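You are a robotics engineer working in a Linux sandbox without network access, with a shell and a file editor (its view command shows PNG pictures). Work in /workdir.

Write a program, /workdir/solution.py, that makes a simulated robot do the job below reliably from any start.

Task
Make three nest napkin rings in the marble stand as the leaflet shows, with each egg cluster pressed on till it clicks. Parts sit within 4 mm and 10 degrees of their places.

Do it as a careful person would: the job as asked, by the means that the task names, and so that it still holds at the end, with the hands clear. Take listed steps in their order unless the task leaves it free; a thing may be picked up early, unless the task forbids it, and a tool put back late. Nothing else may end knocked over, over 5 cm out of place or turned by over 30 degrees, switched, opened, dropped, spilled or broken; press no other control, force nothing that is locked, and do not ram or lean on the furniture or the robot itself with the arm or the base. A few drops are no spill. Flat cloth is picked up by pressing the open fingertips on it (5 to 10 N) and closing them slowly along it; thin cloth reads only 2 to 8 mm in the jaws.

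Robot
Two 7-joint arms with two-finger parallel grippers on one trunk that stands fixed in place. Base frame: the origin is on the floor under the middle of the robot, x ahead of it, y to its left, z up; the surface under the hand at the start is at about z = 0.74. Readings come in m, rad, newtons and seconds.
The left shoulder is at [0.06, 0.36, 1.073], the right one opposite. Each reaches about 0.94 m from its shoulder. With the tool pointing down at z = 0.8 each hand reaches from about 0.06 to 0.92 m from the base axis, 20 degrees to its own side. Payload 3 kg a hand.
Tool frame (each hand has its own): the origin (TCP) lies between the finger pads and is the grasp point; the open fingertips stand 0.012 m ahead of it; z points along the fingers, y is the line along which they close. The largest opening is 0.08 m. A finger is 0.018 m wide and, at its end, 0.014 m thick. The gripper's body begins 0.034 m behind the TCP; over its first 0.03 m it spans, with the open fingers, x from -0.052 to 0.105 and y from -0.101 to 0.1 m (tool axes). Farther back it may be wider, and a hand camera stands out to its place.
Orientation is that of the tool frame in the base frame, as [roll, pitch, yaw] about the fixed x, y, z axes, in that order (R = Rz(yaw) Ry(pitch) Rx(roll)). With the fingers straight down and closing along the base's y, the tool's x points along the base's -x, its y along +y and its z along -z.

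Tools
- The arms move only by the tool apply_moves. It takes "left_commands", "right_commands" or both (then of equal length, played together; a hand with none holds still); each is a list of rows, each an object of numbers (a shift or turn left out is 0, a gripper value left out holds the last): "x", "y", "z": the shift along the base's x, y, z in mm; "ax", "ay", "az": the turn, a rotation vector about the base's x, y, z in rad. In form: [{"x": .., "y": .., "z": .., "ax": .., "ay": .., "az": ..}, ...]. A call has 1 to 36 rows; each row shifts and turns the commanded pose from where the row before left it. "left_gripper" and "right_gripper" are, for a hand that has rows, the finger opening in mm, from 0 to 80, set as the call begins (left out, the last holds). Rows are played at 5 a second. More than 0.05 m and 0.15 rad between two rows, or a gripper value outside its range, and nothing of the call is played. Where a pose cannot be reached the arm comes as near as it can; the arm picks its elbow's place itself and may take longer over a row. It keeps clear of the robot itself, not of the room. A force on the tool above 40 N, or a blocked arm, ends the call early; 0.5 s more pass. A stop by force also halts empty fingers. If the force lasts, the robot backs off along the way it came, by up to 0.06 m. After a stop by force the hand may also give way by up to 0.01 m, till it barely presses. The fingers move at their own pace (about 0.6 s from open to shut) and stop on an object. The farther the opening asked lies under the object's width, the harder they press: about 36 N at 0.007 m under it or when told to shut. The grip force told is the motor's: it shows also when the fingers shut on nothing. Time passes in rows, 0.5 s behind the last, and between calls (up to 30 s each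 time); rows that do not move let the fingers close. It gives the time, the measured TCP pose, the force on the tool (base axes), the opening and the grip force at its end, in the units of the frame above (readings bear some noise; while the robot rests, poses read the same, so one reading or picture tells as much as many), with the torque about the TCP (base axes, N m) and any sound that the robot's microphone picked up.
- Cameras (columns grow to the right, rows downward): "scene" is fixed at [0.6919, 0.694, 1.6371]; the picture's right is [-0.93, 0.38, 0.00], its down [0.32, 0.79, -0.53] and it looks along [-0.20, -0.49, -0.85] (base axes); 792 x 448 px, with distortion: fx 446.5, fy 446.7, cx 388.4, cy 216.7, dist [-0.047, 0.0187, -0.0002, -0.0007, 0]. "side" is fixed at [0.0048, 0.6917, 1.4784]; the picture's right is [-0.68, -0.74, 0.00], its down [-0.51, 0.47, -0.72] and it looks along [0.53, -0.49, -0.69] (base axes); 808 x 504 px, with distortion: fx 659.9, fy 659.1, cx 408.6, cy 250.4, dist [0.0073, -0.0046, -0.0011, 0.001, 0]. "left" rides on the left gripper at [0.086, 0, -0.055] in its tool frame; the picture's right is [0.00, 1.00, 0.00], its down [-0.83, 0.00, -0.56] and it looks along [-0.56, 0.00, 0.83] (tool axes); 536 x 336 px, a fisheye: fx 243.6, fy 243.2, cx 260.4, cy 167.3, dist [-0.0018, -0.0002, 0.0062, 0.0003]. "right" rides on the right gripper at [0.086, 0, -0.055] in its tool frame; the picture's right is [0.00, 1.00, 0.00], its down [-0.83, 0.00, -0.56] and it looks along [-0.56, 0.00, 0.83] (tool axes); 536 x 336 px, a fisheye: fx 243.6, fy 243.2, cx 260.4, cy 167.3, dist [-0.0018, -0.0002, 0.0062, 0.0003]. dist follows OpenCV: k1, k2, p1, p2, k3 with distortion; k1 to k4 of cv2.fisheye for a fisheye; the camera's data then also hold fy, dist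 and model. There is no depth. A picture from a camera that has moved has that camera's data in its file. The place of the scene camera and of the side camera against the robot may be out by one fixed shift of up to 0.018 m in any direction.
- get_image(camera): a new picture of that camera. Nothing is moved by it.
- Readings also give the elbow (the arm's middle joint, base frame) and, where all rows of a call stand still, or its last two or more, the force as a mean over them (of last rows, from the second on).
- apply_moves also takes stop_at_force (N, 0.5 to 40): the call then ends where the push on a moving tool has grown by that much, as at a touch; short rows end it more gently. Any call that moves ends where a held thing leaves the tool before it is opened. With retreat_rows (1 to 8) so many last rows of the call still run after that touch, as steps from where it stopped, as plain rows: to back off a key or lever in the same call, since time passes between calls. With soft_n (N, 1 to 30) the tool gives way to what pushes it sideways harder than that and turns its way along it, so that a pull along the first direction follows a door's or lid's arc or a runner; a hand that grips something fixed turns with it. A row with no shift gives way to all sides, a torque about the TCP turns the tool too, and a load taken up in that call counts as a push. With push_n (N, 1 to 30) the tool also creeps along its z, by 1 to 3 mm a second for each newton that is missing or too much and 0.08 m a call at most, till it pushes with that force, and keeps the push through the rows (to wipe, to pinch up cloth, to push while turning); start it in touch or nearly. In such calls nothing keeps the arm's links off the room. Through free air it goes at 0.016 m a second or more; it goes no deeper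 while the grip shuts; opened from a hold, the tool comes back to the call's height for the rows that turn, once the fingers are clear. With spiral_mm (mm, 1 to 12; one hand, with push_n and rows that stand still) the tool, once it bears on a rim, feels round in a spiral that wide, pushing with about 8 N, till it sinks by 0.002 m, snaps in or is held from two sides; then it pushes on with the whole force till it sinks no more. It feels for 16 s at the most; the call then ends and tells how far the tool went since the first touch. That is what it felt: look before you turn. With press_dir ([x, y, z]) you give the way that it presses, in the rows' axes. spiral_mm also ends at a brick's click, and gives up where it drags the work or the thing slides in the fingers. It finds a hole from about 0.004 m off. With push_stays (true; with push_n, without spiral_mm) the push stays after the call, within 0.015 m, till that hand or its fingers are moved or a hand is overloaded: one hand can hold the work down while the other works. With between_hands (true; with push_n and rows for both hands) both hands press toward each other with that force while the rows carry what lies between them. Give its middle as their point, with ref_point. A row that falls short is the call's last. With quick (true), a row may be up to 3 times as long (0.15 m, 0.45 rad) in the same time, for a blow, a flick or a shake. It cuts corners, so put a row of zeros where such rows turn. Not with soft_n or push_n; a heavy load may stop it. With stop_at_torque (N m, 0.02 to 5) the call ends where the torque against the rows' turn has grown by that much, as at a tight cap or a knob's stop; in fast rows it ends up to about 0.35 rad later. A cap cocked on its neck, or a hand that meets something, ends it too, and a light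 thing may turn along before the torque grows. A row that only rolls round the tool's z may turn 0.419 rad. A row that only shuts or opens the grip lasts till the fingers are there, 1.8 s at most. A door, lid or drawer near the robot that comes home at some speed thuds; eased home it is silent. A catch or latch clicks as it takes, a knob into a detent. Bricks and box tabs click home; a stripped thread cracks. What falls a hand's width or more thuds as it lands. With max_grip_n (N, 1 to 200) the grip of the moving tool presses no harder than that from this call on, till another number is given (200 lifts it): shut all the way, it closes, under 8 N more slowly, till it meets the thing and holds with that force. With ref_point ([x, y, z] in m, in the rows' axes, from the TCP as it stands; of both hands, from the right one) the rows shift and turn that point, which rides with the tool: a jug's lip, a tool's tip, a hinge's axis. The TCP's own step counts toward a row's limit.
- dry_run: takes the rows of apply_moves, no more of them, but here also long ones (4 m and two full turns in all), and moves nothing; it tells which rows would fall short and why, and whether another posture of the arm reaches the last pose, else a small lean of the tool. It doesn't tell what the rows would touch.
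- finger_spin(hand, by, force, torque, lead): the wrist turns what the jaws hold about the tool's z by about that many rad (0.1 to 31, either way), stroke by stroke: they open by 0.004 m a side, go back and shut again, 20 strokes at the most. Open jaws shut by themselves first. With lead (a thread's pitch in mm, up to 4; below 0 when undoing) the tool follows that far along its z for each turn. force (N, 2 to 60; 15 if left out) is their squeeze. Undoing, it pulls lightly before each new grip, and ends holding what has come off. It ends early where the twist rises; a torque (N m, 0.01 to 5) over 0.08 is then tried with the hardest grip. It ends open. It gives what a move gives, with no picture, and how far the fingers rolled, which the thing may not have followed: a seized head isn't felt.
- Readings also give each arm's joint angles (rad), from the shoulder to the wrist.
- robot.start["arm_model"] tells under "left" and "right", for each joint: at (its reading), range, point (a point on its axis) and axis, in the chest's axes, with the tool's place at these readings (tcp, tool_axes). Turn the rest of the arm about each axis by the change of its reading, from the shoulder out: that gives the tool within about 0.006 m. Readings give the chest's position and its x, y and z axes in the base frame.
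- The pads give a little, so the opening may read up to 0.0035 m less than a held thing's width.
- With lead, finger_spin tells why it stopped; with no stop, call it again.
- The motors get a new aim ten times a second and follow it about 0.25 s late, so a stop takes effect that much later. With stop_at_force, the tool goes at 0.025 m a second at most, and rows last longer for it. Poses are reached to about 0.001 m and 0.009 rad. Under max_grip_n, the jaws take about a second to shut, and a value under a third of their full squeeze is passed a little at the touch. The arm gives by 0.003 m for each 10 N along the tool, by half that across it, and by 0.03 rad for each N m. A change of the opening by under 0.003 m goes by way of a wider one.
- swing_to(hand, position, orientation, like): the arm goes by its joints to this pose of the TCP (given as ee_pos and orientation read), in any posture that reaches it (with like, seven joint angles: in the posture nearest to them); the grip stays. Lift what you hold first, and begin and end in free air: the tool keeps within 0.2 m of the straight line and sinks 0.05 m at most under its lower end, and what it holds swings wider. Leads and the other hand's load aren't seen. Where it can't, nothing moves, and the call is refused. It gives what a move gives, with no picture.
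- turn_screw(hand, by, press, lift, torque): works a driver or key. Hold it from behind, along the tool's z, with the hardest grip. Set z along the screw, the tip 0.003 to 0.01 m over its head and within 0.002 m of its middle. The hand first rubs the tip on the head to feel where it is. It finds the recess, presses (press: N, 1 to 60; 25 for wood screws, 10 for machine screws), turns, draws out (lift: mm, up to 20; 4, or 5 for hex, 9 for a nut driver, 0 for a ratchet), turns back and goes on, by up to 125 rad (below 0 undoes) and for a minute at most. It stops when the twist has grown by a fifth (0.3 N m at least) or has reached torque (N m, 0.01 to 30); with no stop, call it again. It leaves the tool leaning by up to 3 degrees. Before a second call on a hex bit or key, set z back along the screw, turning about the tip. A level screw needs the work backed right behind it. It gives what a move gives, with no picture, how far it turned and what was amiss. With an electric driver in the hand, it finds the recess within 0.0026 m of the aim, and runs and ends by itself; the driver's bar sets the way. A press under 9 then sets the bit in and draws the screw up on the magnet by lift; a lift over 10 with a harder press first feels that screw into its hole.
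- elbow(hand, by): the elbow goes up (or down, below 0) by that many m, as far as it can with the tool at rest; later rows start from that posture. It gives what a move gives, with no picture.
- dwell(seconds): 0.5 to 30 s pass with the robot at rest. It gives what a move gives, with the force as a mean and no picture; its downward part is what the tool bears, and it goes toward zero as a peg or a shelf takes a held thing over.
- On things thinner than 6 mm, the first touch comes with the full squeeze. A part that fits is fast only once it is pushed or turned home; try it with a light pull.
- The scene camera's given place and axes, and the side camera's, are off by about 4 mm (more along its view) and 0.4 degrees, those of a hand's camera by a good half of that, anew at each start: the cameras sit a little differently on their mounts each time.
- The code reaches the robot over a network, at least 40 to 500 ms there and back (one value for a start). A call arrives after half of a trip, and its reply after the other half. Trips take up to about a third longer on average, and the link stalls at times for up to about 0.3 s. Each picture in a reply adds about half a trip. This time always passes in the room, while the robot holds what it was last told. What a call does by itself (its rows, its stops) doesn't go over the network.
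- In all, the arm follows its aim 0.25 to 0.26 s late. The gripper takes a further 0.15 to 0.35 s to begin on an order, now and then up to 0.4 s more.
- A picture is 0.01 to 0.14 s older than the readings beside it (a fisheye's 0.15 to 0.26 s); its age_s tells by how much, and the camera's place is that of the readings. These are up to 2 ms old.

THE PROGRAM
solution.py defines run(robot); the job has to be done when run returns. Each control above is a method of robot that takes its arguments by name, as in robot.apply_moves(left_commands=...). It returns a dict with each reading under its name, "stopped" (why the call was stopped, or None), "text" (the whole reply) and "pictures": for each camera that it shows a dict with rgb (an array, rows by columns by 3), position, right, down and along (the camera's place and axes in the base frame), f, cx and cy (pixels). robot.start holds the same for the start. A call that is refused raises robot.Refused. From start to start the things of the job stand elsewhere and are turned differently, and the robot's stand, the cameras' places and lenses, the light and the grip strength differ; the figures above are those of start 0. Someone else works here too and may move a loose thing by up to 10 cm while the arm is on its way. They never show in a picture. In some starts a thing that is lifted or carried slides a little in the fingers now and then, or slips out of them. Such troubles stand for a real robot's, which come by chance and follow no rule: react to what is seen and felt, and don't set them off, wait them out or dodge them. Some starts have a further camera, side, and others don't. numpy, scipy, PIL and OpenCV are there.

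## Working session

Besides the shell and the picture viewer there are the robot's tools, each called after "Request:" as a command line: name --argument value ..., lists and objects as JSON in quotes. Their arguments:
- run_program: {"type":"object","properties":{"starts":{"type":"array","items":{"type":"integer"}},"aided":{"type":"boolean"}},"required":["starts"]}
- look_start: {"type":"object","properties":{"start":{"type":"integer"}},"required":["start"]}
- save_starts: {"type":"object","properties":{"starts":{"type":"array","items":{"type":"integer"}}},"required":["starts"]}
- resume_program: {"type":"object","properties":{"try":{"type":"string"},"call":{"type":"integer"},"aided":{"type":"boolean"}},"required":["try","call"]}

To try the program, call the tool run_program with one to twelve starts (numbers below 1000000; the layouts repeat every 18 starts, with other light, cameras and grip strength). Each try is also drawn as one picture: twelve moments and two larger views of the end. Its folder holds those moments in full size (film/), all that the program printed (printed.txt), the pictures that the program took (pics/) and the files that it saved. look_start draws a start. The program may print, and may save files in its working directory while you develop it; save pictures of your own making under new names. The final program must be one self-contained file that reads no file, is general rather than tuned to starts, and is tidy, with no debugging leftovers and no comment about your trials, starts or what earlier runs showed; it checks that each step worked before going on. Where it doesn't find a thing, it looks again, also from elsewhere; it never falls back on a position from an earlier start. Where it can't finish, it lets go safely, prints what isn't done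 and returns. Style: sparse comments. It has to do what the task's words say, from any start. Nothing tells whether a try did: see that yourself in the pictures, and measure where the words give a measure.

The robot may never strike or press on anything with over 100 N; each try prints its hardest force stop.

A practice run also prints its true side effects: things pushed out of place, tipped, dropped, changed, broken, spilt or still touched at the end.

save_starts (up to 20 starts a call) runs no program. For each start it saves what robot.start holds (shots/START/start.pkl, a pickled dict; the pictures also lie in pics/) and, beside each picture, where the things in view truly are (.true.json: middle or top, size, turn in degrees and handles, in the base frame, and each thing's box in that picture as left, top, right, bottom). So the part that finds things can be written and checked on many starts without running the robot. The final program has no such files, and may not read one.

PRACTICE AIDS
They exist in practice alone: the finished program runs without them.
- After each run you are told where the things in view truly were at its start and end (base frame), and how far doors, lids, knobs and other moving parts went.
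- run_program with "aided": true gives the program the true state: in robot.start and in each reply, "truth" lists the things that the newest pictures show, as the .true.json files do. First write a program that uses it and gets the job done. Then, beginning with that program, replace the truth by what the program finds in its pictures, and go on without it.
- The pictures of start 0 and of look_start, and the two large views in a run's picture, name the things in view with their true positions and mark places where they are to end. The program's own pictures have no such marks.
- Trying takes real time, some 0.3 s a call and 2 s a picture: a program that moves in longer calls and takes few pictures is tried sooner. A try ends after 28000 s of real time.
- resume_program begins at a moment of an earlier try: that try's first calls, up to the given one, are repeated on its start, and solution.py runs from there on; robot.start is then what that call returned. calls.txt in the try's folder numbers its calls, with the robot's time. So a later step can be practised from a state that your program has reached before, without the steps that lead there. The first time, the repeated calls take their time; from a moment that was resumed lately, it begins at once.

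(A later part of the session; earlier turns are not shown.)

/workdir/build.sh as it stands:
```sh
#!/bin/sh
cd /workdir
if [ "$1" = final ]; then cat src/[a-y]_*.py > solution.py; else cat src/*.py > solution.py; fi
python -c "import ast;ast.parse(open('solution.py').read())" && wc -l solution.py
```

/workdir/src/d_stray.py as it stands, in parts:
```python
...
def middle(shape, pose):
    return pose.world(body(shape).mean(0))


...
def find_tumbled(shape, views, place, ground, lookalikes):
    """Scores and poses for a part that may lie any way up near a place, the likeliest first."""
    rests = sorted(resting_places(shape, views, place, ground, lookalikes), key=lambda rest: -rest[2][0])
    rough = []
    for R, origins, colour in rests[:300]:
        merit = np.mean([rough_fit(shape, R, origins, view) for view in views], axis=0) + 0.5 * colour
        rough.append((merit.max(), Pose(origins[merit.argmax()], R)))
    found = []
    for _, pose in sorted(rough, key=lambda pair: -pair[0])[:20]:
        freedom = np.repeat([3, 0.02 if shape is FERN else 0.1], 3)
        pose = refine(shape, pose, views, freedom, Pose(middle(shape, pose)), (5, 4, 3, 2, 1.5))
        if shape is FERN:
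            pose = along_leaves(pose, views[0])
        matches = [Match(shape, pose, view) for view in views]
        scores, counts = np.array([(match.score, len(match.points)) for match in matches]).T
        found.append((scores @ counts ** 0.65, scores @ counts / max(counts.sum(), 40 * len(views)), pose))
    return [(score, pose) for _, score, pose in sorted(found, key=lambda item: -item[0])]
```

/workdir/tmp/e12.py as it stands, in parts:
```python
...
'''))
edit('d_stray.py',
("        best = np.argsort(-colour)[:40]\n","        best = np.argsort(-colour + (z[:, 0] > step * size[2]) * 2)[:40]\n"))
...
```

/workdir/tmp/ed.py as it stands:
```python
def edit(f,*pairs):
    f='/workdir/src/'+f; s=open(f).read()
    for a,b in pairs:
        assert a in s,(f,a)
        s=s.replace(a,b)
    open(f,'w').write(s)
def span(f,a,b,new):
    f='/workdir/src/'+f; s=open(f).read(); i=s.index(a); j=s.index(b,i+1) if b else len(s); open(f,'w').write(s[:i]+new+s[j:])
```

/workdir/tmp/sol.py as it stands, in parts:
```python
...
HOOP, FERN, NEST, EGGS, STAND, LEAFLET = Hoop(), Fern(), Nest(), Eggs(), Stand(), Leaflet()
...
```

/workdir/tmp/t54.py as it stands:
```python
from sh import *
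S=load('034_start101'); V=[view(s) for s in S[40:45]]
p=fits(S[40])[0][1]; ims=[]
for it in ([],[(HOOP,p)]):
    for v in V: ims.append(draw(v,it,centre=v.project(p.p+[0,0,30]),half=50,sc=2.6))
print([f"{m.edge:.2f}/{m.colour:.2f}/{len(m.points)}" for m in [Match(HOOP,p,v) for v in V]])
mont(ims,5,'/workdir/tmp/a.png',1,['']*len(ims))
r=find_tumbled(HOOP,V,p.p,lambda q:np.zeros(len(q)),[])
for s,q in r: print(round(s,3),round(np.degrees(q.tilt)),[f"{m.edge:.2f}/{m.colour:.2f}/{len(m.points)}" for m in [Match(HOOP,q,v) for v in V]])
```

View /workdir/tmp/a.png

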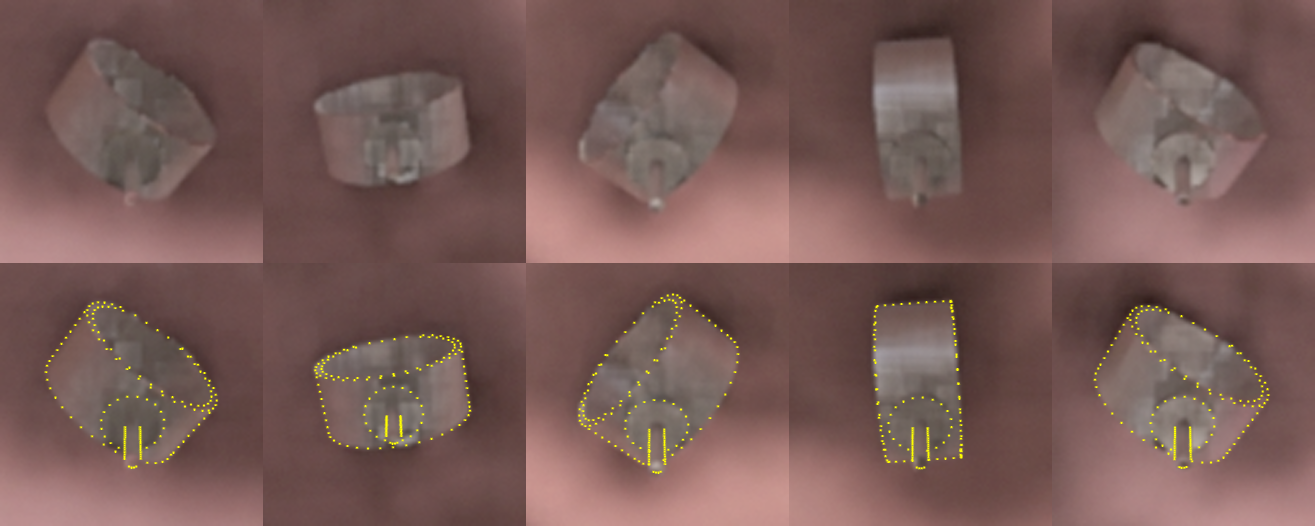

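```bash
cd /workdir/tmp; cat > e23.py <<'E'
from ed import *
edit('d_stray.py',
('''        scores, counts = np.array([(match.score, len(match.points)) for match in matches]).T
        found.append((scores @ counts ** 0.65, scores @ counts / max(counts.sum(), 40 * len(views)), pose))
    return [(score, pose) for _, score, pose in sorted(found, key=lambda item: -item[0])]
''','''        edges, scores, counts = np.array([(match.edge, match.score, len(match.points)) for match in matches]).T
        merit = (edges if shape is HOOP else scores) @ counts ** 0.65
        found.append((merit, scores @ counts / max(counts.sum(), 40 * len(views)), middle(shape, pose), pose))
    return [(max(score for _, score, other, _ in found if np.linalg.norm(other - centre) < 10), pose)
            for _, _, centre, pose in sorted(found, key=lambda item: -item[0])]
'''),
('''    """Scores and poses for a part that may lie any way up near a place, the likeliest first."""''',
'''    """Poses for a part that may lie any way up near a place, the likeliest first, each with its spot's best score."""'''))
E
python e23.py; export OMP_NUM_THREADS=1; python t54.py | head -8; python t17.py | cut -c1-150; python t51.py | cut -c1-60; grep -n -E -A1 "TUMBLED|SETBACK|GRIP fern|STROKE|PUT DOWN" ../runs/034_start100/log.txt | grep -v -E "\]     [lr] |^--" | cut -c1-220 | head -60
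```

```text
['0.49/0.52/155', '0.46/0.56/158', '0.44/0.59/157', '0.52/0.76/142', '0.56/0.47/157']
0.514 0 ['0.49/0.52/155', '0.46/0.56/158', '0.44/0.59/157', '0.52/0.76/142', '0.56/0.47/157']
0.514 0 ['0.49/0.52/155', '0.46/0.55/158', '0.44/0.59/157', '0.51/0.76/142', '0.56/0.47/157']
0.514 0 ['0.49/0.52/155', '0.46/0.56/158', '0.44/0.59/157', '0.51/0.76/141', '0.56/0.47/157']
0.514 9 ['0.47/0.57/157', '0.47/0.61/157', '0.36/0.59/156', '0.51/0.79/143', '0.42/0.52/157']
0.514 140 ['0.46/0.63/128', '0.67/0.63/102', '0.57/0.59/101', '0.65/0.73/72', '0.63/0.55/101']
0.514 7 ['0.48/0.56/158', '0.48/0.61/159', '0.35/0.60/154', '0.50/0.80/138', '0.42/0.51/157']
0.514 126 ['0.39/0.62/139', '0.53/0.63/121', '0.56/0.64/102', '0.68/0.79/71', '0.63/0.54/103']
0 h:d48,h36,t90,y38,z11 | 0.65 err 1 t90  7s no fern 0.01
1 h:d73,h78,t90,y18,z34 | 0.72 err 0 t89  8s no nest 0.13
2 h:d63,h27,t75,y55,z19 | 0.72 err 0 t74  8s no egg  0.19
3 h:d36,h36,t57,y48,z28 | 0.71 err 1 t56  8s no fern 0.05
4 h:d130,h12,t90,y68,z11 | 0.68 err 0 t89  8s no nest 0.04
5 h:d46,h35,t90,y-92,z11 | 0.58 err 1 t90  8s no egg  0.34
6 h:d52,h36,t74,y-52,z20 | 0.56 err 1 t73  9s no fern 0.15
7 h:d40,h36,t57,y-41,z28 | 0.78 err 1 t57  9s no nest 0.00
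9 h:d64,h30,t75,y54,z19 | 0.61 err 1 t74  9s no fern 0.11
8 h:d40,h37,t75,y-51,z19 | 0.71 err 1 t75  11s no egg  0.17
10 h:d85,h17,t74,y-51,z20 | 0.60 err 1 t74  8s no nest 0.04
11 h:d40,h35,t35,y39,z34 | 0.60 err 2 t35  9s no egg  0.27
12 h:d126,h13,t90,y162,z11 | 0.66 err 1 t90  8s no fern 0.19
13 h:d194,h24,t90,y186,z11 | 0.66 err 1 t89  8s no nest 0.08
1 e:,t94 z14 off34 | 0.65 err 2 t1 0.74/0.80/106 0.66/0.96/1
0 e:,t94 z14 off5 | 0.61 err 2 t94 0.60/1.00/87 0.54/1.00/91
2 e:,t0 z13 off24 | 0.51 err 1 t4 0.60/0.66/110 0.47/0.81/10
3 e:,t0 z13 off15 | 0.52 err 1 t2 0.51/0.72/107 0.55/0.88/10
4 e:,t93 z34 off12 | 0.42 err 3 t91 0.37/0.00/92 0.55/1.00/8
5 e:,t93 z34 off31 | 0.53 err 1 t6 0.58/0.69/110 0.49/0.91/1
6 e:,t93 z34 off14 | 0.43 err 2 t92 0.47/0.33/92 0.61/0.99/8
7 e:,t93 z34 off26 | 0.48 err 3 t94 0.56/0.90/92 0.47/1.00/8
8 e:,t180 z13 off23 | 0.71 err 2 t178 0.71/1.00/76 0.70/1.00
9 e:,t180 z13 off46 | 0.59 err 2 t177 0.56/0.96/79 0.58/1.00
10 e:,t93 z11 off13 | 0.72 err 2 t90 0.69/1.00/86 0.62/1.00/
11 e:,t93 z11 off12 | 0.70 err 2 t90 0.62/0.98/89 0.73/1.00/
12 e:,t93 z34 off1 | 0.57 err 1 t93 0.68/0.91/91 0.60/0.98/8
13 e:,t93 z34 off54 | 0.54 err 1 t97 0.54/0.90/83 0.55/1.00/
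14 e:,t94 z14 off10 | 0.65 err 2 t100 0.76/0.99/86 0.65/1.00
15 e:,t94 z14 off29 | 0.60 err 2 t97 0.77/0.96/85 0.53/1.00/
16 e:,t93 z11 off20 | 0.69 err 2 t92 0.68/1.00/88 0.57/0.81/
17 e:,t93 z11 off39 | 0.59 err 2 t91 0.40/1.00/88 0.59/1.00/
122:[89 176s] PUT DOWN
164:[120 231s] GRIP fern [481.5 185.6   0. ] yaw 145.2 tilt 0.0 left width 17 cost 0.0 rest [0. 0. 0.] yaw 0.0 tilt 0.0 tool [481.5 185.6  13.5] yaw -124.8 tilt 0.0
207:[151 290s] GRIP fern [519.5 422.2   0. ] yaw 34.9 tilt 0.0 left width 17 cost 0.0 rest [0. 0. 0.] yaw 0.0 tilt 0.0 tool [519.5 422.2  13.5] yaw -55.1 tilt 0.0
235:[171 332s] GRIP fern [711.2 369.6   0. ] yaw 126.3 tilt 0.0 left width 17 cost 0.0 rest [0. 0. 0.] yaw 0.0 tilt 0.0 tool [711.2 369.6  13.5] yaw -143.7 tilt 0.0
240:[175 345s] SETBACK INJ fern d-52 175
276:[207 413s] TUMBLED fern [604.6 151.8   0. ] 
277-      0.65 [605.3 151.4  22.8] yaw 90.2 tilt 0.2 
296:[220 452s] STROKE left [605.3 151.4  43.4] yaw -90.0 tilt 0.0 [-49.   -9.8   0. ]
297:[220 452s] SETBACK a stray fern has been moved into the open
334:[252 521s] TUMBLED fern [602.2 150.7   0. ] 
335-      0.66 [601.1 150.7  22.9] yaw 90.2 tilt 0.1 
353:[263 558s] STROKE left [601.1 150.7  43.5] yaw -60.0 tilt 0.0 [-41.6 -27.8   0. ]
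354:[263 558s] SETBACK a stray fern has been moved into the open
391:[296 629s] TUMBLED fern [564.8 124.    0. ] 
392-      0.74 [555.3 123.8  13.1] yaw -71.5 tilt 14.2 
434:[332 674s] SETBACK the fingers didn't get hold of the fern
471:[365 748s] TUMBLED fern [556.5 120.1   0. ] 
472-      0.73 [556.2 119.8  13.3] yaw -60.8 tilt 14.9 
501:[388 790s] SETBACK the fingers didn't get hold of the fern
538:[420 862s] TUMBLED fern [556.4 120.4   0. ] 
539-      0.71 [558.1 120.9  13.6] yaw -69.6 tilt 28.5 
660:[535 920s] GRIP fern [558.1 120.9  13.6] yaw -69.6 tilt 28.5 left width 17 cost 7.9 rest [0.2 1.2 0.1] yaw -0.0 tilt 0.7 tool [549.4 120.1  26.1] yaw -158.2 tilt 13.1
670:[543 936s] PUT DOWN
671:[543 936s] SETBACK a stray fern has been put down anew
712:[582 1014s] TUMBLED fern [476.1  50.    0. ] 
713-      0.69 [475.9  50.1  -0.1] yaw 157.4 tilt 0.2 
734:[595 1044s] SETBACK the fern is no longer where it was
773:[632 1122s] TUMBLED fern [500.7 145.6   0. ] 
774-      0.66 [500.9 146.4  -0.6] yaw 156.5 tilt 0.2 
800:[651 1159s] GRIP fern [500.2 146.6   0. ] yaw 156.1 tilt 0.0 left width 17 cost 14.6 rest [0. 0. 0.] yaw 0.0 tilt 0.0 tool [500.2 146.6  13.5] yaw 19.1 tilt 0.0
994:[801 1464s] SETBACK INJ egg cluster d-32 801
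1032:[845 1551s] TUMBLED egg cluster [424.2 172.3   0. ] 
1033-      0.68 [426.7 156.4  12.3] yaw 83.1 tilt 92.1 
1071:[872 1606s] PUT DOWN
1072:[872 1606s] SETBACK a stray egg cluster has been put down anew
1106:[912 1687s] TUMBLED egg cluster [472.6  76.1   0. ] 
1107-      0.65 [473.4  75.9  -0.8] yaw 28.6 tilt 2.3 
```

```bash
cd /workdir; rm -rf src_v6; cp -r src src_v6; ./build.sh; awk 'length>120{print FILENAME": "FNR}' src/[a-y]_*.py
```

```text
1967 solution.py
```

Request:
run_program --starts '[103,104,105,106,107,108,109,110,111,112,113,114]' --aided false

```text
start 103: the program ran to its end; ended at 822 s after 396 calls; force stops 0; side effects: none; picture: runs/035_start103/film.png
truly, at the start (base frame, m): marble stand middle [0.615, 0.206, 0.751], turned 169.0 degrees; steel hoop middle [0.576, 0.031, 0.773], turned -62.0 degrees; fern sprig middle [0.371, 0.467, 0.744], turned -126.0 degrees; twig nest middle [0.353, -0.037, 0.747], turned 38.0 degrees; steel hoop middle [0.561, 0.307, 0.773], turned 9.0 degrees; fern sprig middle [0.709, 0.56, 0.744], turned -125.0 degrees; twig nest middle [0.586, -0.136, 0.747], turned -152.0 degrees; steel hoop middle [0.755, 0.414, 0.773], turned -123.0 degrees; fern sprig middle [0.557, 0.398, 0.744], turned 112.0 degrees; twig nest middle [0.75, 0.011, 0.747], turned -102.0 degrees; egg cluster middle [0.622, -0.038, 0.753], turned 167.0 degrees; egg cluster middle [0.666, 0.041, 0.753], turned 144.0 degrees; egg cluster middle [0.724, -0.142, 0.753], turned -157.0 degrees; bud vase middle [0.97, -0.36, 0.815], turned -70.0 degrees
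truly, at the end (base frame, m): marble stand middle [0.615, 0.206, 0.751], turned 169.0 degrees; steel hoop middle [0.615, 0.206, 0.784], turned -12.0 degrees; fern sprig middle [0.713, 0.187, 0.803], turned 169.0 degrees; twig nest middle [0.615, 0.207, 0.814], turned 85.0 degrees; steel hoop middle [0.518, 0.225, 0.784], turned -12.0 degrees; fern sprig middle [0.615, 0.207, 0.803], turned 169.0 degrees; twig nest middle [0.519, 0.225, 0.814], turned -134.0 degrees; steel hoop middle [0.713, 0.187, 0.784], turned -11.0 degrees; fern sprig middle [0.518, 0.226, 0.803], turned -11.0 degrees; twig nest middle [0.713, 0.187, 0.814], turned -144.0 degrees; egg cluster middle [0.52, 0.225, 0.825], turned -11.0 degrees; egg cluster middle [0.617, 0.206, 0.825], turned -11.0 degrees; egg cluster middle [0.715, 0.186, 0.825], turned -12.0 degrees
miss hoop 58
miss hoop 77
the hoop won't go into its place
put down 84
the fern slipped out of the fingers
xf67t0 tw 2; tw 1; calls 396 pics 82 clock 821.6 cpu 40

start 104: the program ran to its end; ended at 817 s after 398 calls; force stops 0; side effects: none; picture: runs/035_start104/film.png
truly, at the start (base frame, m): marble stand middle [0.621, 0.056, 0.751], turned -96.0 degrees; steel hoop middle [0.606, 0.286, 0.773], turned -128.0 degrees; fern sprig middle [0.355, 0.211, 0.744], turned 125.0 degrees; twig nest middle [0.524, 0.162, 0.747], turned 146.0 degrees; steel hoop middle [0.712, 0.192, 0.773], turned 74.0 degrees; fern sprig middle [0.621, 0.431, 0.744], turned 98.0 degrees; twig nest middle [0.422, -0.278, 0.747], turned -144.0 degrees; steel hoop middle [0.446, 0.091, 0.773], turned 166.0 degrees; fern sprig middle [0.389, 0.423, 0.744], turned -126.0 degrees; twig nest middle [0.641, -0.164, 0.747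], turned -22.0 degrees; egg cluster middle [0.51, -0.09, 0.753], turned -23.0 degrees; egg cluster middle [0.646, -0.342, 0.753], turned 158.0 degrees; egg cluster middle [0.876, -0.159, 0.753], turned 83.0 degrees; leaflet middle [0.856, 0.205, 0.873], turned -91.0 degrees
truly, at the end (base frame, m): marble stand middle [0.621, 0.056, 0.751], turned -96.0 degrees; steel hoop middle [0.631, 0.155, 0.784], turned -96.0 degrees; fern sprig middle [0.612, -0.044, 0.803], turned -96.0 degrees; twig nest middle [0.62, 0.055, 0.815], turned 111.0 degrees; steel hoop middle [0.612, -0.044, 0.784], turned 84.0 degrees; fern sprig middle [0.631, 0.155, 0.803], turned -95.0 degrees; twig nest middle [0.631, 0.155, 0.814], turned -120.0 degrees; steel hoop middle [0.62, 0.055, 0.784], turned 84.0 degrees; fern sprig middle [0.621, 0.055, 0.803], turned -95.0 degrees; twig nest middle [0.612, -0.044, 0.814], turned 12.0 degrees; egg cluster middle [0.62, 0.053, 0.825], turned -94.0 degrees; egg cluster middle [0.631, 0.153, 0.825], turned -95.0 degrees; egg cluster middle [0.612, -0.046, 0.825], turned -97.0 degrees
put down 90
the fern slipped out of the fingers
xf68t1 the fern slipped out of the fingers
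xf69t1 calls 398 pics 90 clock 817.2 cpu 49

start 105: the program ran to its end; ended at 14573 s after 5900 calls; force stops 0; side effects: none; picture: runs/035_start105/film.png
truly, at the start (base frame, m): marble stand middle [0.586, 0.279, 0.751], turned -74.0 degrees; steel hoop middle [0.419, 0.276, 0.773], turned 88.0 degrees; fern sprig middle [0.731, 0.366, 0.744], turned -87.0 degrees; twig nest middle [0.655, -0.072, 0.747], turned -29.0 degrees; steel hoop middle [0.662, 0.537, 0.773], turned 57.0 degrees; fern sprig middle [0.729, 0.463, 0.744], turned 159.0 degrees; twig nest middle [0.458, 0.199, 0.747], turned -169.0 degrees; steel hoop middle [0.458, 0.545, 0.773], turned -41.0 degrees; fern sprig middle [0.704, 0.641, 0.744], turned -82.0 degrees; twig nest middle [0.707, 0.068, 0.747], turned 62.0 degrees; egg cluster middle [0.778, -0.002, 0.753], turned -23.0 degrees; egg cluster middle [0.71, 0.268, 0.753], turned -53.0 degrees; egg cluster middle [0.385, 0.139, 0.753], turned 85.0 degrees
truly, at the end (base frame, m): marble stand middle [0.586, 0.279, 0.751], turned -74.0 degrees; steel hoop middle [0.559, 0.375, 0.784], turned 106.0 degrees; fern sprig middle [0.559, 0.375, 0.803], turned -75.0 degrees; twig nest middle [0.585, 0.278, 0.814], turned -13.0 degrees; steel hoop middle [0.585, 0.278, 0.784], turned -74.0 degrees; fern sprig middle [0.614, 0.183, 0.803], turned 106.0 degrees; twig nest middle [0.613, 0.184, 0.814], turned -153.0 degrees; steel hoop middle [0.614, 0.184, 0.784], turned -74.0 degrees; fern sprig middle [0.585, 0.278, 0.803], turned -73.0 degrees; twig nest middle [0.559, 0.375, 0.814], turned 78.0 degrees; egg cluster middle [0.614, 0.182, 0.825], turned -74.0 degrees; egg cluster middle [0.586, 0.276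, 0.825], turned -74.0 degrees; egg cluster middle [0.559, 0.373, 0.825], turned -74.0 degrees
 where it was sent
xh19t27 xh10t135 xh4t84 xh28t126 xh25t165 xh22t100 xh20t106 xh27t105 xh32t124 xf1t75 xf17t59 xf21t75 xf24t75 xf14t60 xn3t51 xn15t108 xn18t108 xn3t121 xn1t109 xn3t148 xn2t63 xn3t104 xe15t120 xe57t5 the hoop is no longer where it was
xh19t152 xh25t116 xh25t121 xh17t13 xh24t101 xh19t82 xh28t114 xh28t115 xh3t56 xh29t10 xh30t128 xh23t79 xh21t103 xh25t128 xf73t1 xf0t60 xf16t59 xf0t59 xf25t75 xf16t75 xf0t61 xf0t60 xf15t60 xf13t45 xf1t61 xf14t75 xn17t72 xn21t63 xn16t108 xn17t108 xn1t113 xn2t46 xn3t91 xn3t28 xn2t58 xn2t148 xn5t104 xn4t76 xn1t29 xn1t77 xe15t60 xe16t96 xe8t66 xe15t86 xe19t64 xe19t65 xe21t52 xe17t61 xe18t61 xe20t85 xe20t57 xe63t1 xe23t63 xe14t55 no hoop was found that a hand can take
xh24t89 xh21t90 xh16t90 xh1t121 xh7t134 xh21t92 xh30t13 xh23t1 xh18t2 xh30t121 xh30t124 xh22t100 xf79t1 xf75t1 xn30t1 xn1t97 xn6t114 xn2t170 xn4t153 xn4t78 xn3t54 xn2t164 xn7t118 xn4t104 xn2t75 xn1t112 xe16t60 xe60t4 xe26t37 xe19t34 xe12t63 xe24t61 xe21t94 xe21t55 xe15t61 xe18t58 xe20t114 xe23t62 no hoop was found that a hand can take
xh21t27 xh24t102 xh27t86 xh24t108 xh26t64 xh3t122 xh28t115 xh22t90 xh27t87 xf18t59 xf22t74 xf21t75 xf0t75 xf12t60 xf0t45 xn32t8 xn1t46 xn10t86 xn17t108 xn2t91 xn2t169 xn5t86 xn5t104 xn0t152 xe22t63 xe10t65 xe21t27 xe62t2 xe50t17 put down 3777
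a stray egg cluster has been put down anew
xh49t0 xf74t1 xf0t60 xf71t1 xn4t104 the right hand didn't get to where it was sent
xh5t87 xh25t100 xh34t112 xh30t116 xh30t123 xf18t59 xf25t60 xf29t75 xf14t60 xn18t108 xn16t108 xn2t93 xn0t31 xn3t75 xn3t104 xe65t3 no hoop was found that a hand can take
xh3t47 xh19t89 xh25t62 xh10t152 xh21t17 xh24t101 xh26t120 xh20t90 xh28t106 xf0t60 xf15t59 xf25t75 xf0t75 xf16t75 xf13t60 xf1t75 xn4t105 xn18t108 xn16t108 xn3t94 xn3t75 xn4t89 xn2t88 xn3t104 xn0t58 no hoop was found that a hand can take
xh11t179 xh31t87 xh23t87 xh4t99 xh27t124 xh26t120 xh23t102 xh30t115 xf1t75 xf11t76 xf16t59 xf28t75 xf14t60 xn51t1 xe30t59 xe19t61 xe60t3 the hoop is no longer where it was
xh22t134 xh16t117 xh29t76 xh23t100 xh30t124 xh34t115 xh31t123 xf0t75 xf18t59 xf24t75 xf25t61 xf13t59 xn17t112 xn2t93 xn3t75 xn0t162 xn4t44 no hoop was found that a hand can take
xh47t0 xf77t1 xf73t1 xf75t0 xn5t104 xn16t107 xn17t108 xn19t108 xn24t77 xn2t87 xn2t88 xn4t81 xn2t92 xn2t89 xn10t89 xn2t104 xn1t15 xn1t134 no nest was found that a hand can take
xn16t140 xn4t75 xn4t95 the right hand didn't get to where it was sent
xn51t1 xe67t3 tw 0; tw -1; tw 1; calls 5900 pics 1715 clock 14572.7 cpu 2528

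start 106: the program ran to its end; ended at 627 s after 284 calls; force stops 0; side effects: none; picture: runs/035_start106/film.png
truly, at the start (base frame, m): marble stand middle [0.498, 0.13, 0.751], turned 0.0 degrees; steel hoop middle [0.725, 0.594, 0.773], turned -83.0 degrees; fern sprig middle [0.69, 0.441, 0.744], turned -104.0 degrees; twig nest middle [0.375, -0.047, 0.747], turned 167.0 degrees; steel hoop middle [0.586, 0.398, 0.773], turned 41.0 degrees; fern sprig middle [0.527, 0.614, 0.744], turned -161.0 degrees; twig nest middle [0.707, -0.03, 0.747], turned 152.0 degrees; steel hoop middle [0.713, 0.37, 0.773], turned -23.0 degrees; fern sprig middle [0.545, 0.284, 0.744], turned 61.0 degrees; twig nest middle [0.69, 0.215, 0.747], turned 8.0 degrees; egg cluster middle [0.499, 0.025, 0.753], turned 38.0 degrees; egg cluster middle [0.634, -0.062, 0.753], turned -104.0 degrees; egg cluster middle [0.656, -0.169, 0.753], turned -3.0 degrees
truly, at the end (base frame, m): marble stand middle [0.498, 0.13, 0.751], turned 0.0 degrees; steel hoop middle [0.599, 0.131, 0.784], turned 0.0 degrees; fern sprig middle [0.498, 0.13, 0.803], turned 179.0 degrees; twig nest middle [0.497, 0.13, 0.814], turned -163.0 degrees; steel hoop middle [0.498, 0.13, 0.784], turned 0.0 degrees; fern sprig middle [0.599, 0.131, 0.803], turned -180.0 degrees; twig nest middle [0.599, 0.13, 0.814], turned -177.0 degrees; steel hoop middle [0.398, 0.13, 0.784], turned 0.0 degrees; fern sprig middle [0.398, 0.131, 0.803], turned 0.0 degrees; twig nest middle [0.398, 0.13, 0.814], turned 38.0 degrees; egg cluster middle [0.601, 0.131, 0.825], turned 1.0 degrees; egg cluster middle [0.4, 0.13, 0.825], turned 0.0 degrees; egg cluster middle [0.5, 0.13, 0.825],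 turned 0.0 degrees
calls 284 pics 61 clock 626.5 cpu 23

start 107: the program ran to its end; ended at 800 s after 365 calls; force stops 0; side effects: none; picture: runs/035_start107/film.png
truly, at the start (base frame, m): marble stand middle [0.667, 0.194, 0.751], turned -91.0 degrees; steel hoop middle [0.71, 0.602, 0.773], turned -29.0 degrees; fern sprig middle [0.605, 0.526, 0.744], turned 74.0 degrees; twig nest middle [0.633, -0.02, 0.747], turned -4.0 degrees; steel hoop middle [0.731, 0.396, 0.773], turned 153.0 degrees; fern sprig middle [0.559, 0.233, 0.744], turned -79.0 degrees; twig nest middle [0.528, 0.082, 0.747], turned -119.0 degrees; steel hoop middle [0.855, 0.528, 0.773], turned -78.0 degrees; fern sprig middle [0.773, 0.299, 0.744], turned -164.0 degrees; twig nest middle [0.586, -0.176, 0.747], turned -61.0 degrees; egg cluster middle [0.695, -0.135, 0.753], turned 36.0 degrees; egg cluster middle [0.77, 0.062, 0.753], turned -169.0 degrees; egg cluster middle [0.807, -0.041, 0.753], turned -17.0 degrees
truly, at the end (base frame, m): marble stand middle [0.667, 0.194, 0.751], turned -91.0 degrees; steel hoop middle [0.67, 0.296, 0.784], turned -91.0 degrees; fern sprig middle [0.666, 0.193, 0.803], turned 90.0 degrees; twig nest middle [0.67, 0.296, 0.815], turned -6.0 degrees; steel hoop middle [0.666, 0.193, 0.784], turned 89.0 degrees; fern sprig middle [0.67, 0.295, 0.803], turned -91.0 degrees; twig nest middle [0.666, 0.194, 0.814], turned -149.0 degrees; steel hoop middle [0.665, 0.095, 0.784], turned -91.0 degrees; fern sprig middle [0.665, 0.095, 0.803], turned -91.0 degrees; twig nest middle [0.665, 0.095, 0.814], turned -32.0 degrees; egg cluster middle [0.666, 0.191, 0.825], turned -91.0 degrees; egg cluster middle [0.67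, 0.293, 0.825], turned -92.0 degrees; egg cluster middle [0.665, 0.093, 0.825], turned -92.0 degrees
put down 88
the egg cluster is no longer where it was
xe58t2 tw 1; tw 2; tw -1; calls 365 pics 82 clock 800.2 cpu 36

start 108: the program ran to its end; ended at 623 s after 309 calls; force stops 0; side effects: none; picture: runs/035_start108/film.png
truly, at the start (base frame, m): marble stand middle [0.423, 0.309, 0.751], turned -20.0 degrees; steel hoop middle [0.395, 0.51, 0.773], turned 62.0 degrees; fern sprig middle [0.52, 0.528, 0.744], turned -172.0 degrees; twig nest middle [0.586, -0.046, 0.747], turned 136.0 degrees; steel hoop middle [0.58, 0.541, 0.773], turned 88.0 degrees; fern sprig middle [0.663, 0.3, 0.744], turned 143.0 degrees; twig nest middle [0.737, -0.125, 0.747], turned 158.0 degrees; steel hoop middle [0.641, 0.519, 0.773], turned 144.0 degrees; fern sprig middle [0.725, 0.41, 0.744], turned 49.0 degrees; twig nest middle [0.533, 0.185, 0.747], turned -91.0 degrees; egg cluster middle [0.676, 0.204, 0.753], turned -158.0 degrees; egg cluster middle [0.647, 0.111, 0.753], turned -12.0 degrees; egg cluster middle [0.736, 0.133, 0.753], turned 28.0 degrees
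truly, at the end (base frame, m): marble stand middle [0.423, 0.309, 0.751], turned -20.0 degrees; steel hoop middle [0.422, 0.308, 0.784], turned -20.0 degrees; fern sprig middle [0.422, 0.309, 0.803], turned 160.0 degrees; twig nest middle [0.328, 0.343, 0.814], turned 177.0 degrees; steel hoop middle [0.517, 0.275, 0.784], turned 160.0 degrees; fern sprig middle [0.517, 0.276, 0.803], turned 161.0 degrees; twig nest middle [0.422, 0.308, 0.814], turned -162.0 degrees; steel hoop middle [0.328, 0.343, 0.784], turned 161.0 degrees; fern sprig middle [0.328, 0.343, 0.803], turned -19.0 degrees; twig nest middle [0.517, 0.276, 0.814], turned -80.0 degrees; egg cluster middle [0.519, 0.274, 0.825], turned -20.0 degrees; egg cluster middle [0.33, 0.342, 0.825], turned -20.0 degrees; egg cluster middle [0.424, 0.307, 0.825], turned -19.0 degrees
put down 111
calls 309 pics 64 clock 622.8 cpu 25

start 109: the program ran to its end; ended at 750 s after 358 calls; force stops 0; side effects: none; picture: runs/035_start109/film.png
truly, at the start (base frame, m): marble stand middle [0.707, 0.064, 0.751], turned -101.0 degrees; steel hoop middle [0.815, 0.051, 0.773], turned 48.0 degrees; fern sprig middle [0.825, 0.354, 0.744], turned 123.0 degrees; twig nest middle [0.592, 0.061, 0.747], turned -6.0 degrees; steel hoop middle [0.583, 0.185, 0.773], turned -83.0 degrees; fern sprig middle [0.805, 0.466, 0.744], turned 98.0 degrees; twig nest middle [0.67, -0.262, 0.747], turned -127.0 degrees; steel hoop middle [0.572, 0.391, 0.773], turned 65.0 degrees; fern sprig middle [0.641, 0.47, 0.744], turned -100.0 degrees; twig nest middle [0.594, -0.053, 0.747], turned -52.0 degrees; egg cluster middle [0.805, -0.12, 0.753], turned -64.0 degrees; egg cluster middle [0.814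, -0.028, 0.753], turned -59.0 degrees; egg cluster middle [0.515, 0.007, 0.753], turned 121.0 degrees
truly, at the end (base frame, m): marble stand middle [0.707, 0.064, 0.751], turned -101.0 degrees; steel hoop middle [0.687, -0.035, 0.784], turned 78.0 degrees; fern sprig middle [0.687, -0.035, 0.803], turned 78.0 degrees; twig nest middle [0.727, 0.162, 0.814], turned -17.0 degrees; steel hoop middle [0.727, 0.162, 0.784], turned -101.0 degrees; fern sprig middle [0.707, 0.065, 0.803], turned 79.0 degrees; twig nest middle [0.707, 0.065, 0.814], turned -108.0 degrees; steel hoop middle [0.707, 0.064, 0.784], turned 79.0 degrees; fern sprig middle [0.727, 0.162, 0.803], turned -100.0 degrees; twig nest middle [0.687, -0.035, 0.814], turned -156.0 degrees; egg cluster middle [0.707, 0.062, 0.825], turned -102.0 degrees; egg cluster middle [0.687, -0.037, 0.825], turned -102.0 degrees; egg cluster middle [0.726, 0.16, 0.825], turned -101.0 degrees
put down 85
the right hand didn't get to where it was sent
xn57t1 tw 1; tw -1; tw 0; calls 358 pics 80 clock 749.5 cpu 39

start 110: the program ran to its end; ended at 732 s after 354 calls; force stops 0; side effects: none; picture: runs/035_start110/film.png
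truly, at the start (base frame, m): marble stand middle [0.578, 0.223, 0.751], turned 104.0 degrees; steel hoop middle [0.604, 0.552, 0.773], turned 67.0 degrees; fern sprig middle [0.444, 0.241, 0.744], turned -71.0 degrees; twig nest middle [0.522, -0.025, 0.747], turned -99.0 degrees; steel hoop middle [0.539, 0.421, 0.773], turned -116.0 degrees; fern sprig middle [0.718, 0.461, 0.744], turned -99.0 degrees; twig nest middle [0.469, -0.18, 0.747], turned 42.0 degrees; steel hoop middle [0.743, 0.252, 0.773], turned -98.0 degrees; fern sprig middle [0.355, 0.358, 0.744], turned 165.0 degrees; twig nest middle [0.738, 0.157, 0.747], turned -29.0 degrees; egg cluster middle [0.464, 0.124, 0.753], turned -58.0 degrees; egg cluster middle [0.634, 0.008, 0.753], turned 56.0 degrees; egg cluster middle [0.69, 0.282, 0.753], turned -172.0 degrees
truly, at the end (base frame, m): marble stand middle [0.578, 0.223, 0.751], turned 104.0 degrees; steel hoop middle [0.577, 0.223, 0.784], turned 104.0 degrees; fern sprig middle [0.553, 0.319, 0.803], turned -75.0 degrees; twig nest middle [0.553, 0.319, 0.814], turned -49.0 degrees; steel hoop middle [0.553, 0.319, 0.784], turned -76.0 degrees; fern sprig middle [0.577, 0.223, 0.803], turned -76.0 degrees; twig nest middle [0.602, 0.126, 0.814], turned 86.0 degrees; steel hoop middle [0.602, 0.126, 0.784], turned -76.0 degrees; fern sprig middle [0.602, 0.126, 0.803], turned 104.0 degrees; twig nest middle [0.578, 0.223, 0.814], turned -75.0 degrees; egg cluster middle [0.602, 0.124, 0.825], turned -76.0 degrees; egg cluster middle [0.578, 0.221, 0.825], turned -76.0 degrees; egg cluster middle [0.554, 0.317, 0.825], turned -76.0 degrees
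put down 87
the egg cluster is no longer where it was
xe69t2 tw 1; tw -1; tw 0; calls 354 pics 80 clock 732.2 cpu 37

start 111: the program ran to its end; ended at 560 s after 290 calls; force stops 0; side effects: none; picture: runs/035_start111/film.png
truly, at the start (base frame, m): marble stand middle [0.589, 0.057, 0.751], turned -87.0 degrees; steel hoop middle [0.417, 0.038, 0.773], turned -105.0 degrees; fern sprig middle [0.681, 0.458, 0.744], turned 142.0 degrees; twig nest middle [0.486, 0.094, 0.747], turned 106.0 degrees; steel hoop middle [0.387, 0.172, 0.773], turned 176.0 degrees; fern sprig middle [0.534, 0.307, 0.744], turned -62.0 degrees; twig nest middle [0.61, -0.191, 0.747], turned 141.0 degrees; steel hoop middle [0.747, 0.074, 0.773], turned 37.0 degrees; fern sprig middle [0.484, 0.43, 0.744], turned 175.0 degrees; twig nest middle [0.464, -0.1, 0.747], turned -34.0 degrees; egg cluster middle [0.662, -0.095, 0.753], turned 85.0 degrees; egg cluster middle [0.664, -0.023, 0.753], turned -84.0 degrees; egg cluster middle [0.74, -0.185, 0.753], turned -18.0 degrees; leaflet middle [0.906, 0.064, 0.873], turned -92.0 degrees
truly, at the end (base frame, m): marble stand middle [0.589, 0.057, 0.751], turned -87.0 degrees; steel hoop middle [0.583, 0.158, 0.784], turned -87.0 degrees; fern sprig middle [0.593, -0.042, 0.803], turned 93.0 degrees; twig nest middle [0.589, 0.057, 0.814], turned 19.0 degrees; steel hoop middle [0.589, 0.057, 0.784], turned 93.0 degrees; fern sprig middle [0.583, 0.158, 0.803], turned -86.0 degrees; twig nest middle [0.594, -0.042, 0.814], turned 144.0 degrees; steel hoop middle [0.594, -0.042, 0.784], turned 94.0 degrees; fern sprig middle [0.588, 0.058, 0.803], turned -86.0 degrees; twig nest middle [0.583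, 0.158, 0.814], turned 1.0 degrees; egg cluster middle [0.589, 0.055, 0.825], turned -87.0 degrees; egg cluster middle [0.594, -0.044, 0.825], turned -87.0 degrees; egg cluster middle [0.583, 0.156, 0.825], turned -87.0 degrees
calls 290 pics 61 clock 560.3 cpu 26

start 112: the program ran to its end; ended at 607 s after 307 calls; force stops 0; side effects: none; picture: runs/035_start112/film.png
truly, at the start (base frame, m): marble stand middle [0.604, 0.135, 0.751], turned 11.0 degrees; steel hoop middle [0.471, -0.003, 0.773], turned 28.0 degrees; fern sprig middle [0.803, 0.427, 0.744], turned 4.0 degrees; twig nest middle [0.772, -0.051, 0.747], turned -127.0 degrees; steel hoop middle [0.56, 0.243, 0.773], turned 149.0 degrees; fern sprig middle [0.722, 0.427, 0.744], turned 28.0 degrees; twig nest middle [0.605, 0.011, 0.747], turned -99.0 degrees; steel hoop middle [0.758, 0.335, 0.773], turned -160.0 degrees; fern sprig middle [0.569, 0.518, 0.744], turned -165.0 degrees; twig nest middle [0.528, -0.193, 0.747], turned 51.0 degrees; egg cluster middle [0.423, -0.064, 0.753], turned 117.0 degrees; egg cluster middle [0.88, -0.166, 0.753], turned 123.0 degrees; egg cluster middle [0.689, -0.287, 0.753], turned 160.0 degrees; leaflet middle [0.945, 0.141, 0.873], turned -92.0 degrees
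truly, at the end (base frame, m): marble stand middle [0.604, 0.135, 0.751], turned 11.0 degrees; steel hoop middle [0.604, 0.136, 0.784], turned -169.0 degrees; fern sprig middle [0.701, 0.155, 0.803], turned 11.0 degrees; twig nest middle [0.7, 0.155, 0.815], turned -146.0 degrees; steel hoop middle [0.506, 0.116, 0.784], turned -169.0 degrees; fern sprig middle [0.505, 0.116, 0.803], turned 11.0 degrees; twig nest middle [0.505, 0.115, 0.814], turned -118.0 degrees; steel hoop middle [0.7, 0.155, 0.784], turned -169.0 degrees; fern sprig middle [0.604, 0.136, 0.803], turned -169.0 degrees; twig nest middle [0.603, 0.136, 0.814], turned 92.0 degrees; egg cluster middle [0.507, 0.116, 0.825], turned 11.0 degrees; egg cluster middle [0.702, 0.155, 0.825], turned 11.0 degrees; egg cluster middle [0.605, 0.137, 0.825], turned 13.0 degrees
put down 280
calls 307 pics 64 clock 607.2 cpu 24

start 113: the program ran to its end; ended at 693 s after 339 calls; force stops 0; side effects: none; picture: runs/035_start113/film.png
truly, at the start (base frame, m): marble stand middle [0.601, 0.101, 0.751], turned -90.0 degrees; steel hoop middle [0.454, 0.248, 0.773], turned 129.0 degrees; fern sprig middle [0.745, 0.421, 0.744], turned 0.0 degrees; twig nest middle [0.654, -0.181, 0.747], turned 81.0 degrees; steel hoop middle [0.7, 0.385, 0.773], turned 82.0 degrees; fern sprig middle [0.588, 0.327, 0.744], turned 165.0 degrees; twig nest middle [0.614, -0.308, 0.747], turned -26.0 degrees; steel hoop middle [0.529, 0.07, 0.773], turned 66.0 degrees; fern sprig middle [0.622, 0.474, 0.744], turned 134.0 degrees; twig nest middle [0.694, 0.221, 0.747], turned -82.0 degrees; egg cluster middle [0.533, -0.076, 0.753], turned 85.0 degrees; egg cluster middle [0.512, -0.213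, 0.753], turned 8.0 degrees; egg cluster middle [0.697, 0.072, 0.753], turned -16.0 degrees
truly, at the end (base frame, m): marble stand middle [0.601, 0.101, 0.751], turned -90.0 degrees; steel hoop middle [0.601, 0.2, 0.784], turned 90.0 degrees; fern sprig middle [0.601, 0.0, 0.803], turned 90.0 degrees; twig nest middle [0.6, 0.101, 0.814], turned 105.0 degrees; steel hoop middle [0.601, 0.0, 0.784], turned 89.0 degrees; fern sprig middle [0.601, 0.199, 0.803], turned -89.0 degrees; twig nest middle [0.601, 0.2, 0.814], turned 4.0 degrees; steel hoop middle [0.601, 0.101, 0.784], turned 90.0 degrees; fern sprig middle [0.6, 0.101, 0.803], turned 90.0 degrees; twig nest middle [0.6, 0.0, 0.814], turned -143.0 degrees; egg cluster middle [0.601, 0.099, 0.825], turned -90.0 degrees; egg cluster middle [0.601, 0.198, 0.825], turned -91.0 degrees; egg cluster middle [0.601, -0.001, 0.825], turned -90.0 degrees
the nest is no longer where it was
xn63t1 tw 2; tw -0; tw 1; calls 339 pics 77 clock 693.2 cpu 38

start 114: the program ran to its end; ended at 802 s after 427 calls; force stops 0; side effects: none; picture: runs/035_start114/film.png
truly, at the start (base frame, m): marble stand middle [0.624, 0.121, 0.751], turned -87.0 degrees; steel hoop middle [0.479, 0.416, 0.773], turned 147.0 degrees; fern sprig middle [0.396, 0.257, 0.744], turned -73.0 degrees; twig nest middle [0.603, -0.133, 0.747], turned -90.0 degrees; steel hoop middle [0.545, 0.341, 0.773], turned -172.0 degrees; fern sprig middle [0.642, 0.398, 0.744], turned 101.0 degrees; twig nest middle [0.508, 0.058, 0.747], turned -4.0 degrees; steel hoop middle [0.727, 0.005, 0.773], turned -106.0 degrees; fern sprig middle [0.508, 0.178, 0.744], turned -172.0 degrees; twig nest middle [0.597, -0.283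, 0.747], turned -125.0 degrees; egg cluster middle [0.743, -0.243, 0.753], turned -14.0 degrees; egg cluster middle [0.675, -0.116, 0.753], turned -180.0 degrees; egg cluster middle [0.503, -0.253, 0.753], turned 99.0 degrees; leaflet middle [0.898, 0.08, 0.873], turned -90.0 degrees
truly, at the end (base frame, m): marble stand middle [0.624, 0.121, 0.751], turned -87.0 degrees; steel hoop middle [0.618, 0.221, 0.784], turned 93.0 degrees; fern sprig middle [0.624, 0.121, 0.803], turned -88.0 degrees; twig nest middle [0.618, 0.222, 0.814], turned -56.0 degrees; steel hoop middle [0.624, 0.121, 0.784], turned 93.0 degrees; fern sprig middle [0.619, 0.222, 0.803], turned 94.0 degrees; twig nest middle [0.624, 0.122, 0.814], turned -63.0 degrees; steel hoop middle [0.63, 0.021, 0.784], turned -87.0 degrees; fern sprig middle [0.63, 0.021, 0.803], turned -87.0 degrees; twig nest middle [0.63, 0.021, 0.814], turned -92.0 degrees; egg cluster middle [0.63, 0.019, 0.825], turned -87.0 degrees; egg cluster middle [0.624, 0.119, 0.825], turned -88.0 degrees; egg cluster middle [0.619, 0.219, 0.825], turned -87.0 degrees
the nest slipped out of the fingers
xn56t1 tw 0; tw -1; tw -1; miss egg cluster 352
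miss egg cluster 371
the egg cluster won't go into its place
put down 378
tw 1; tw -0; tw -1; calls 427 pics 91 clock 802.1 cpu 44
```

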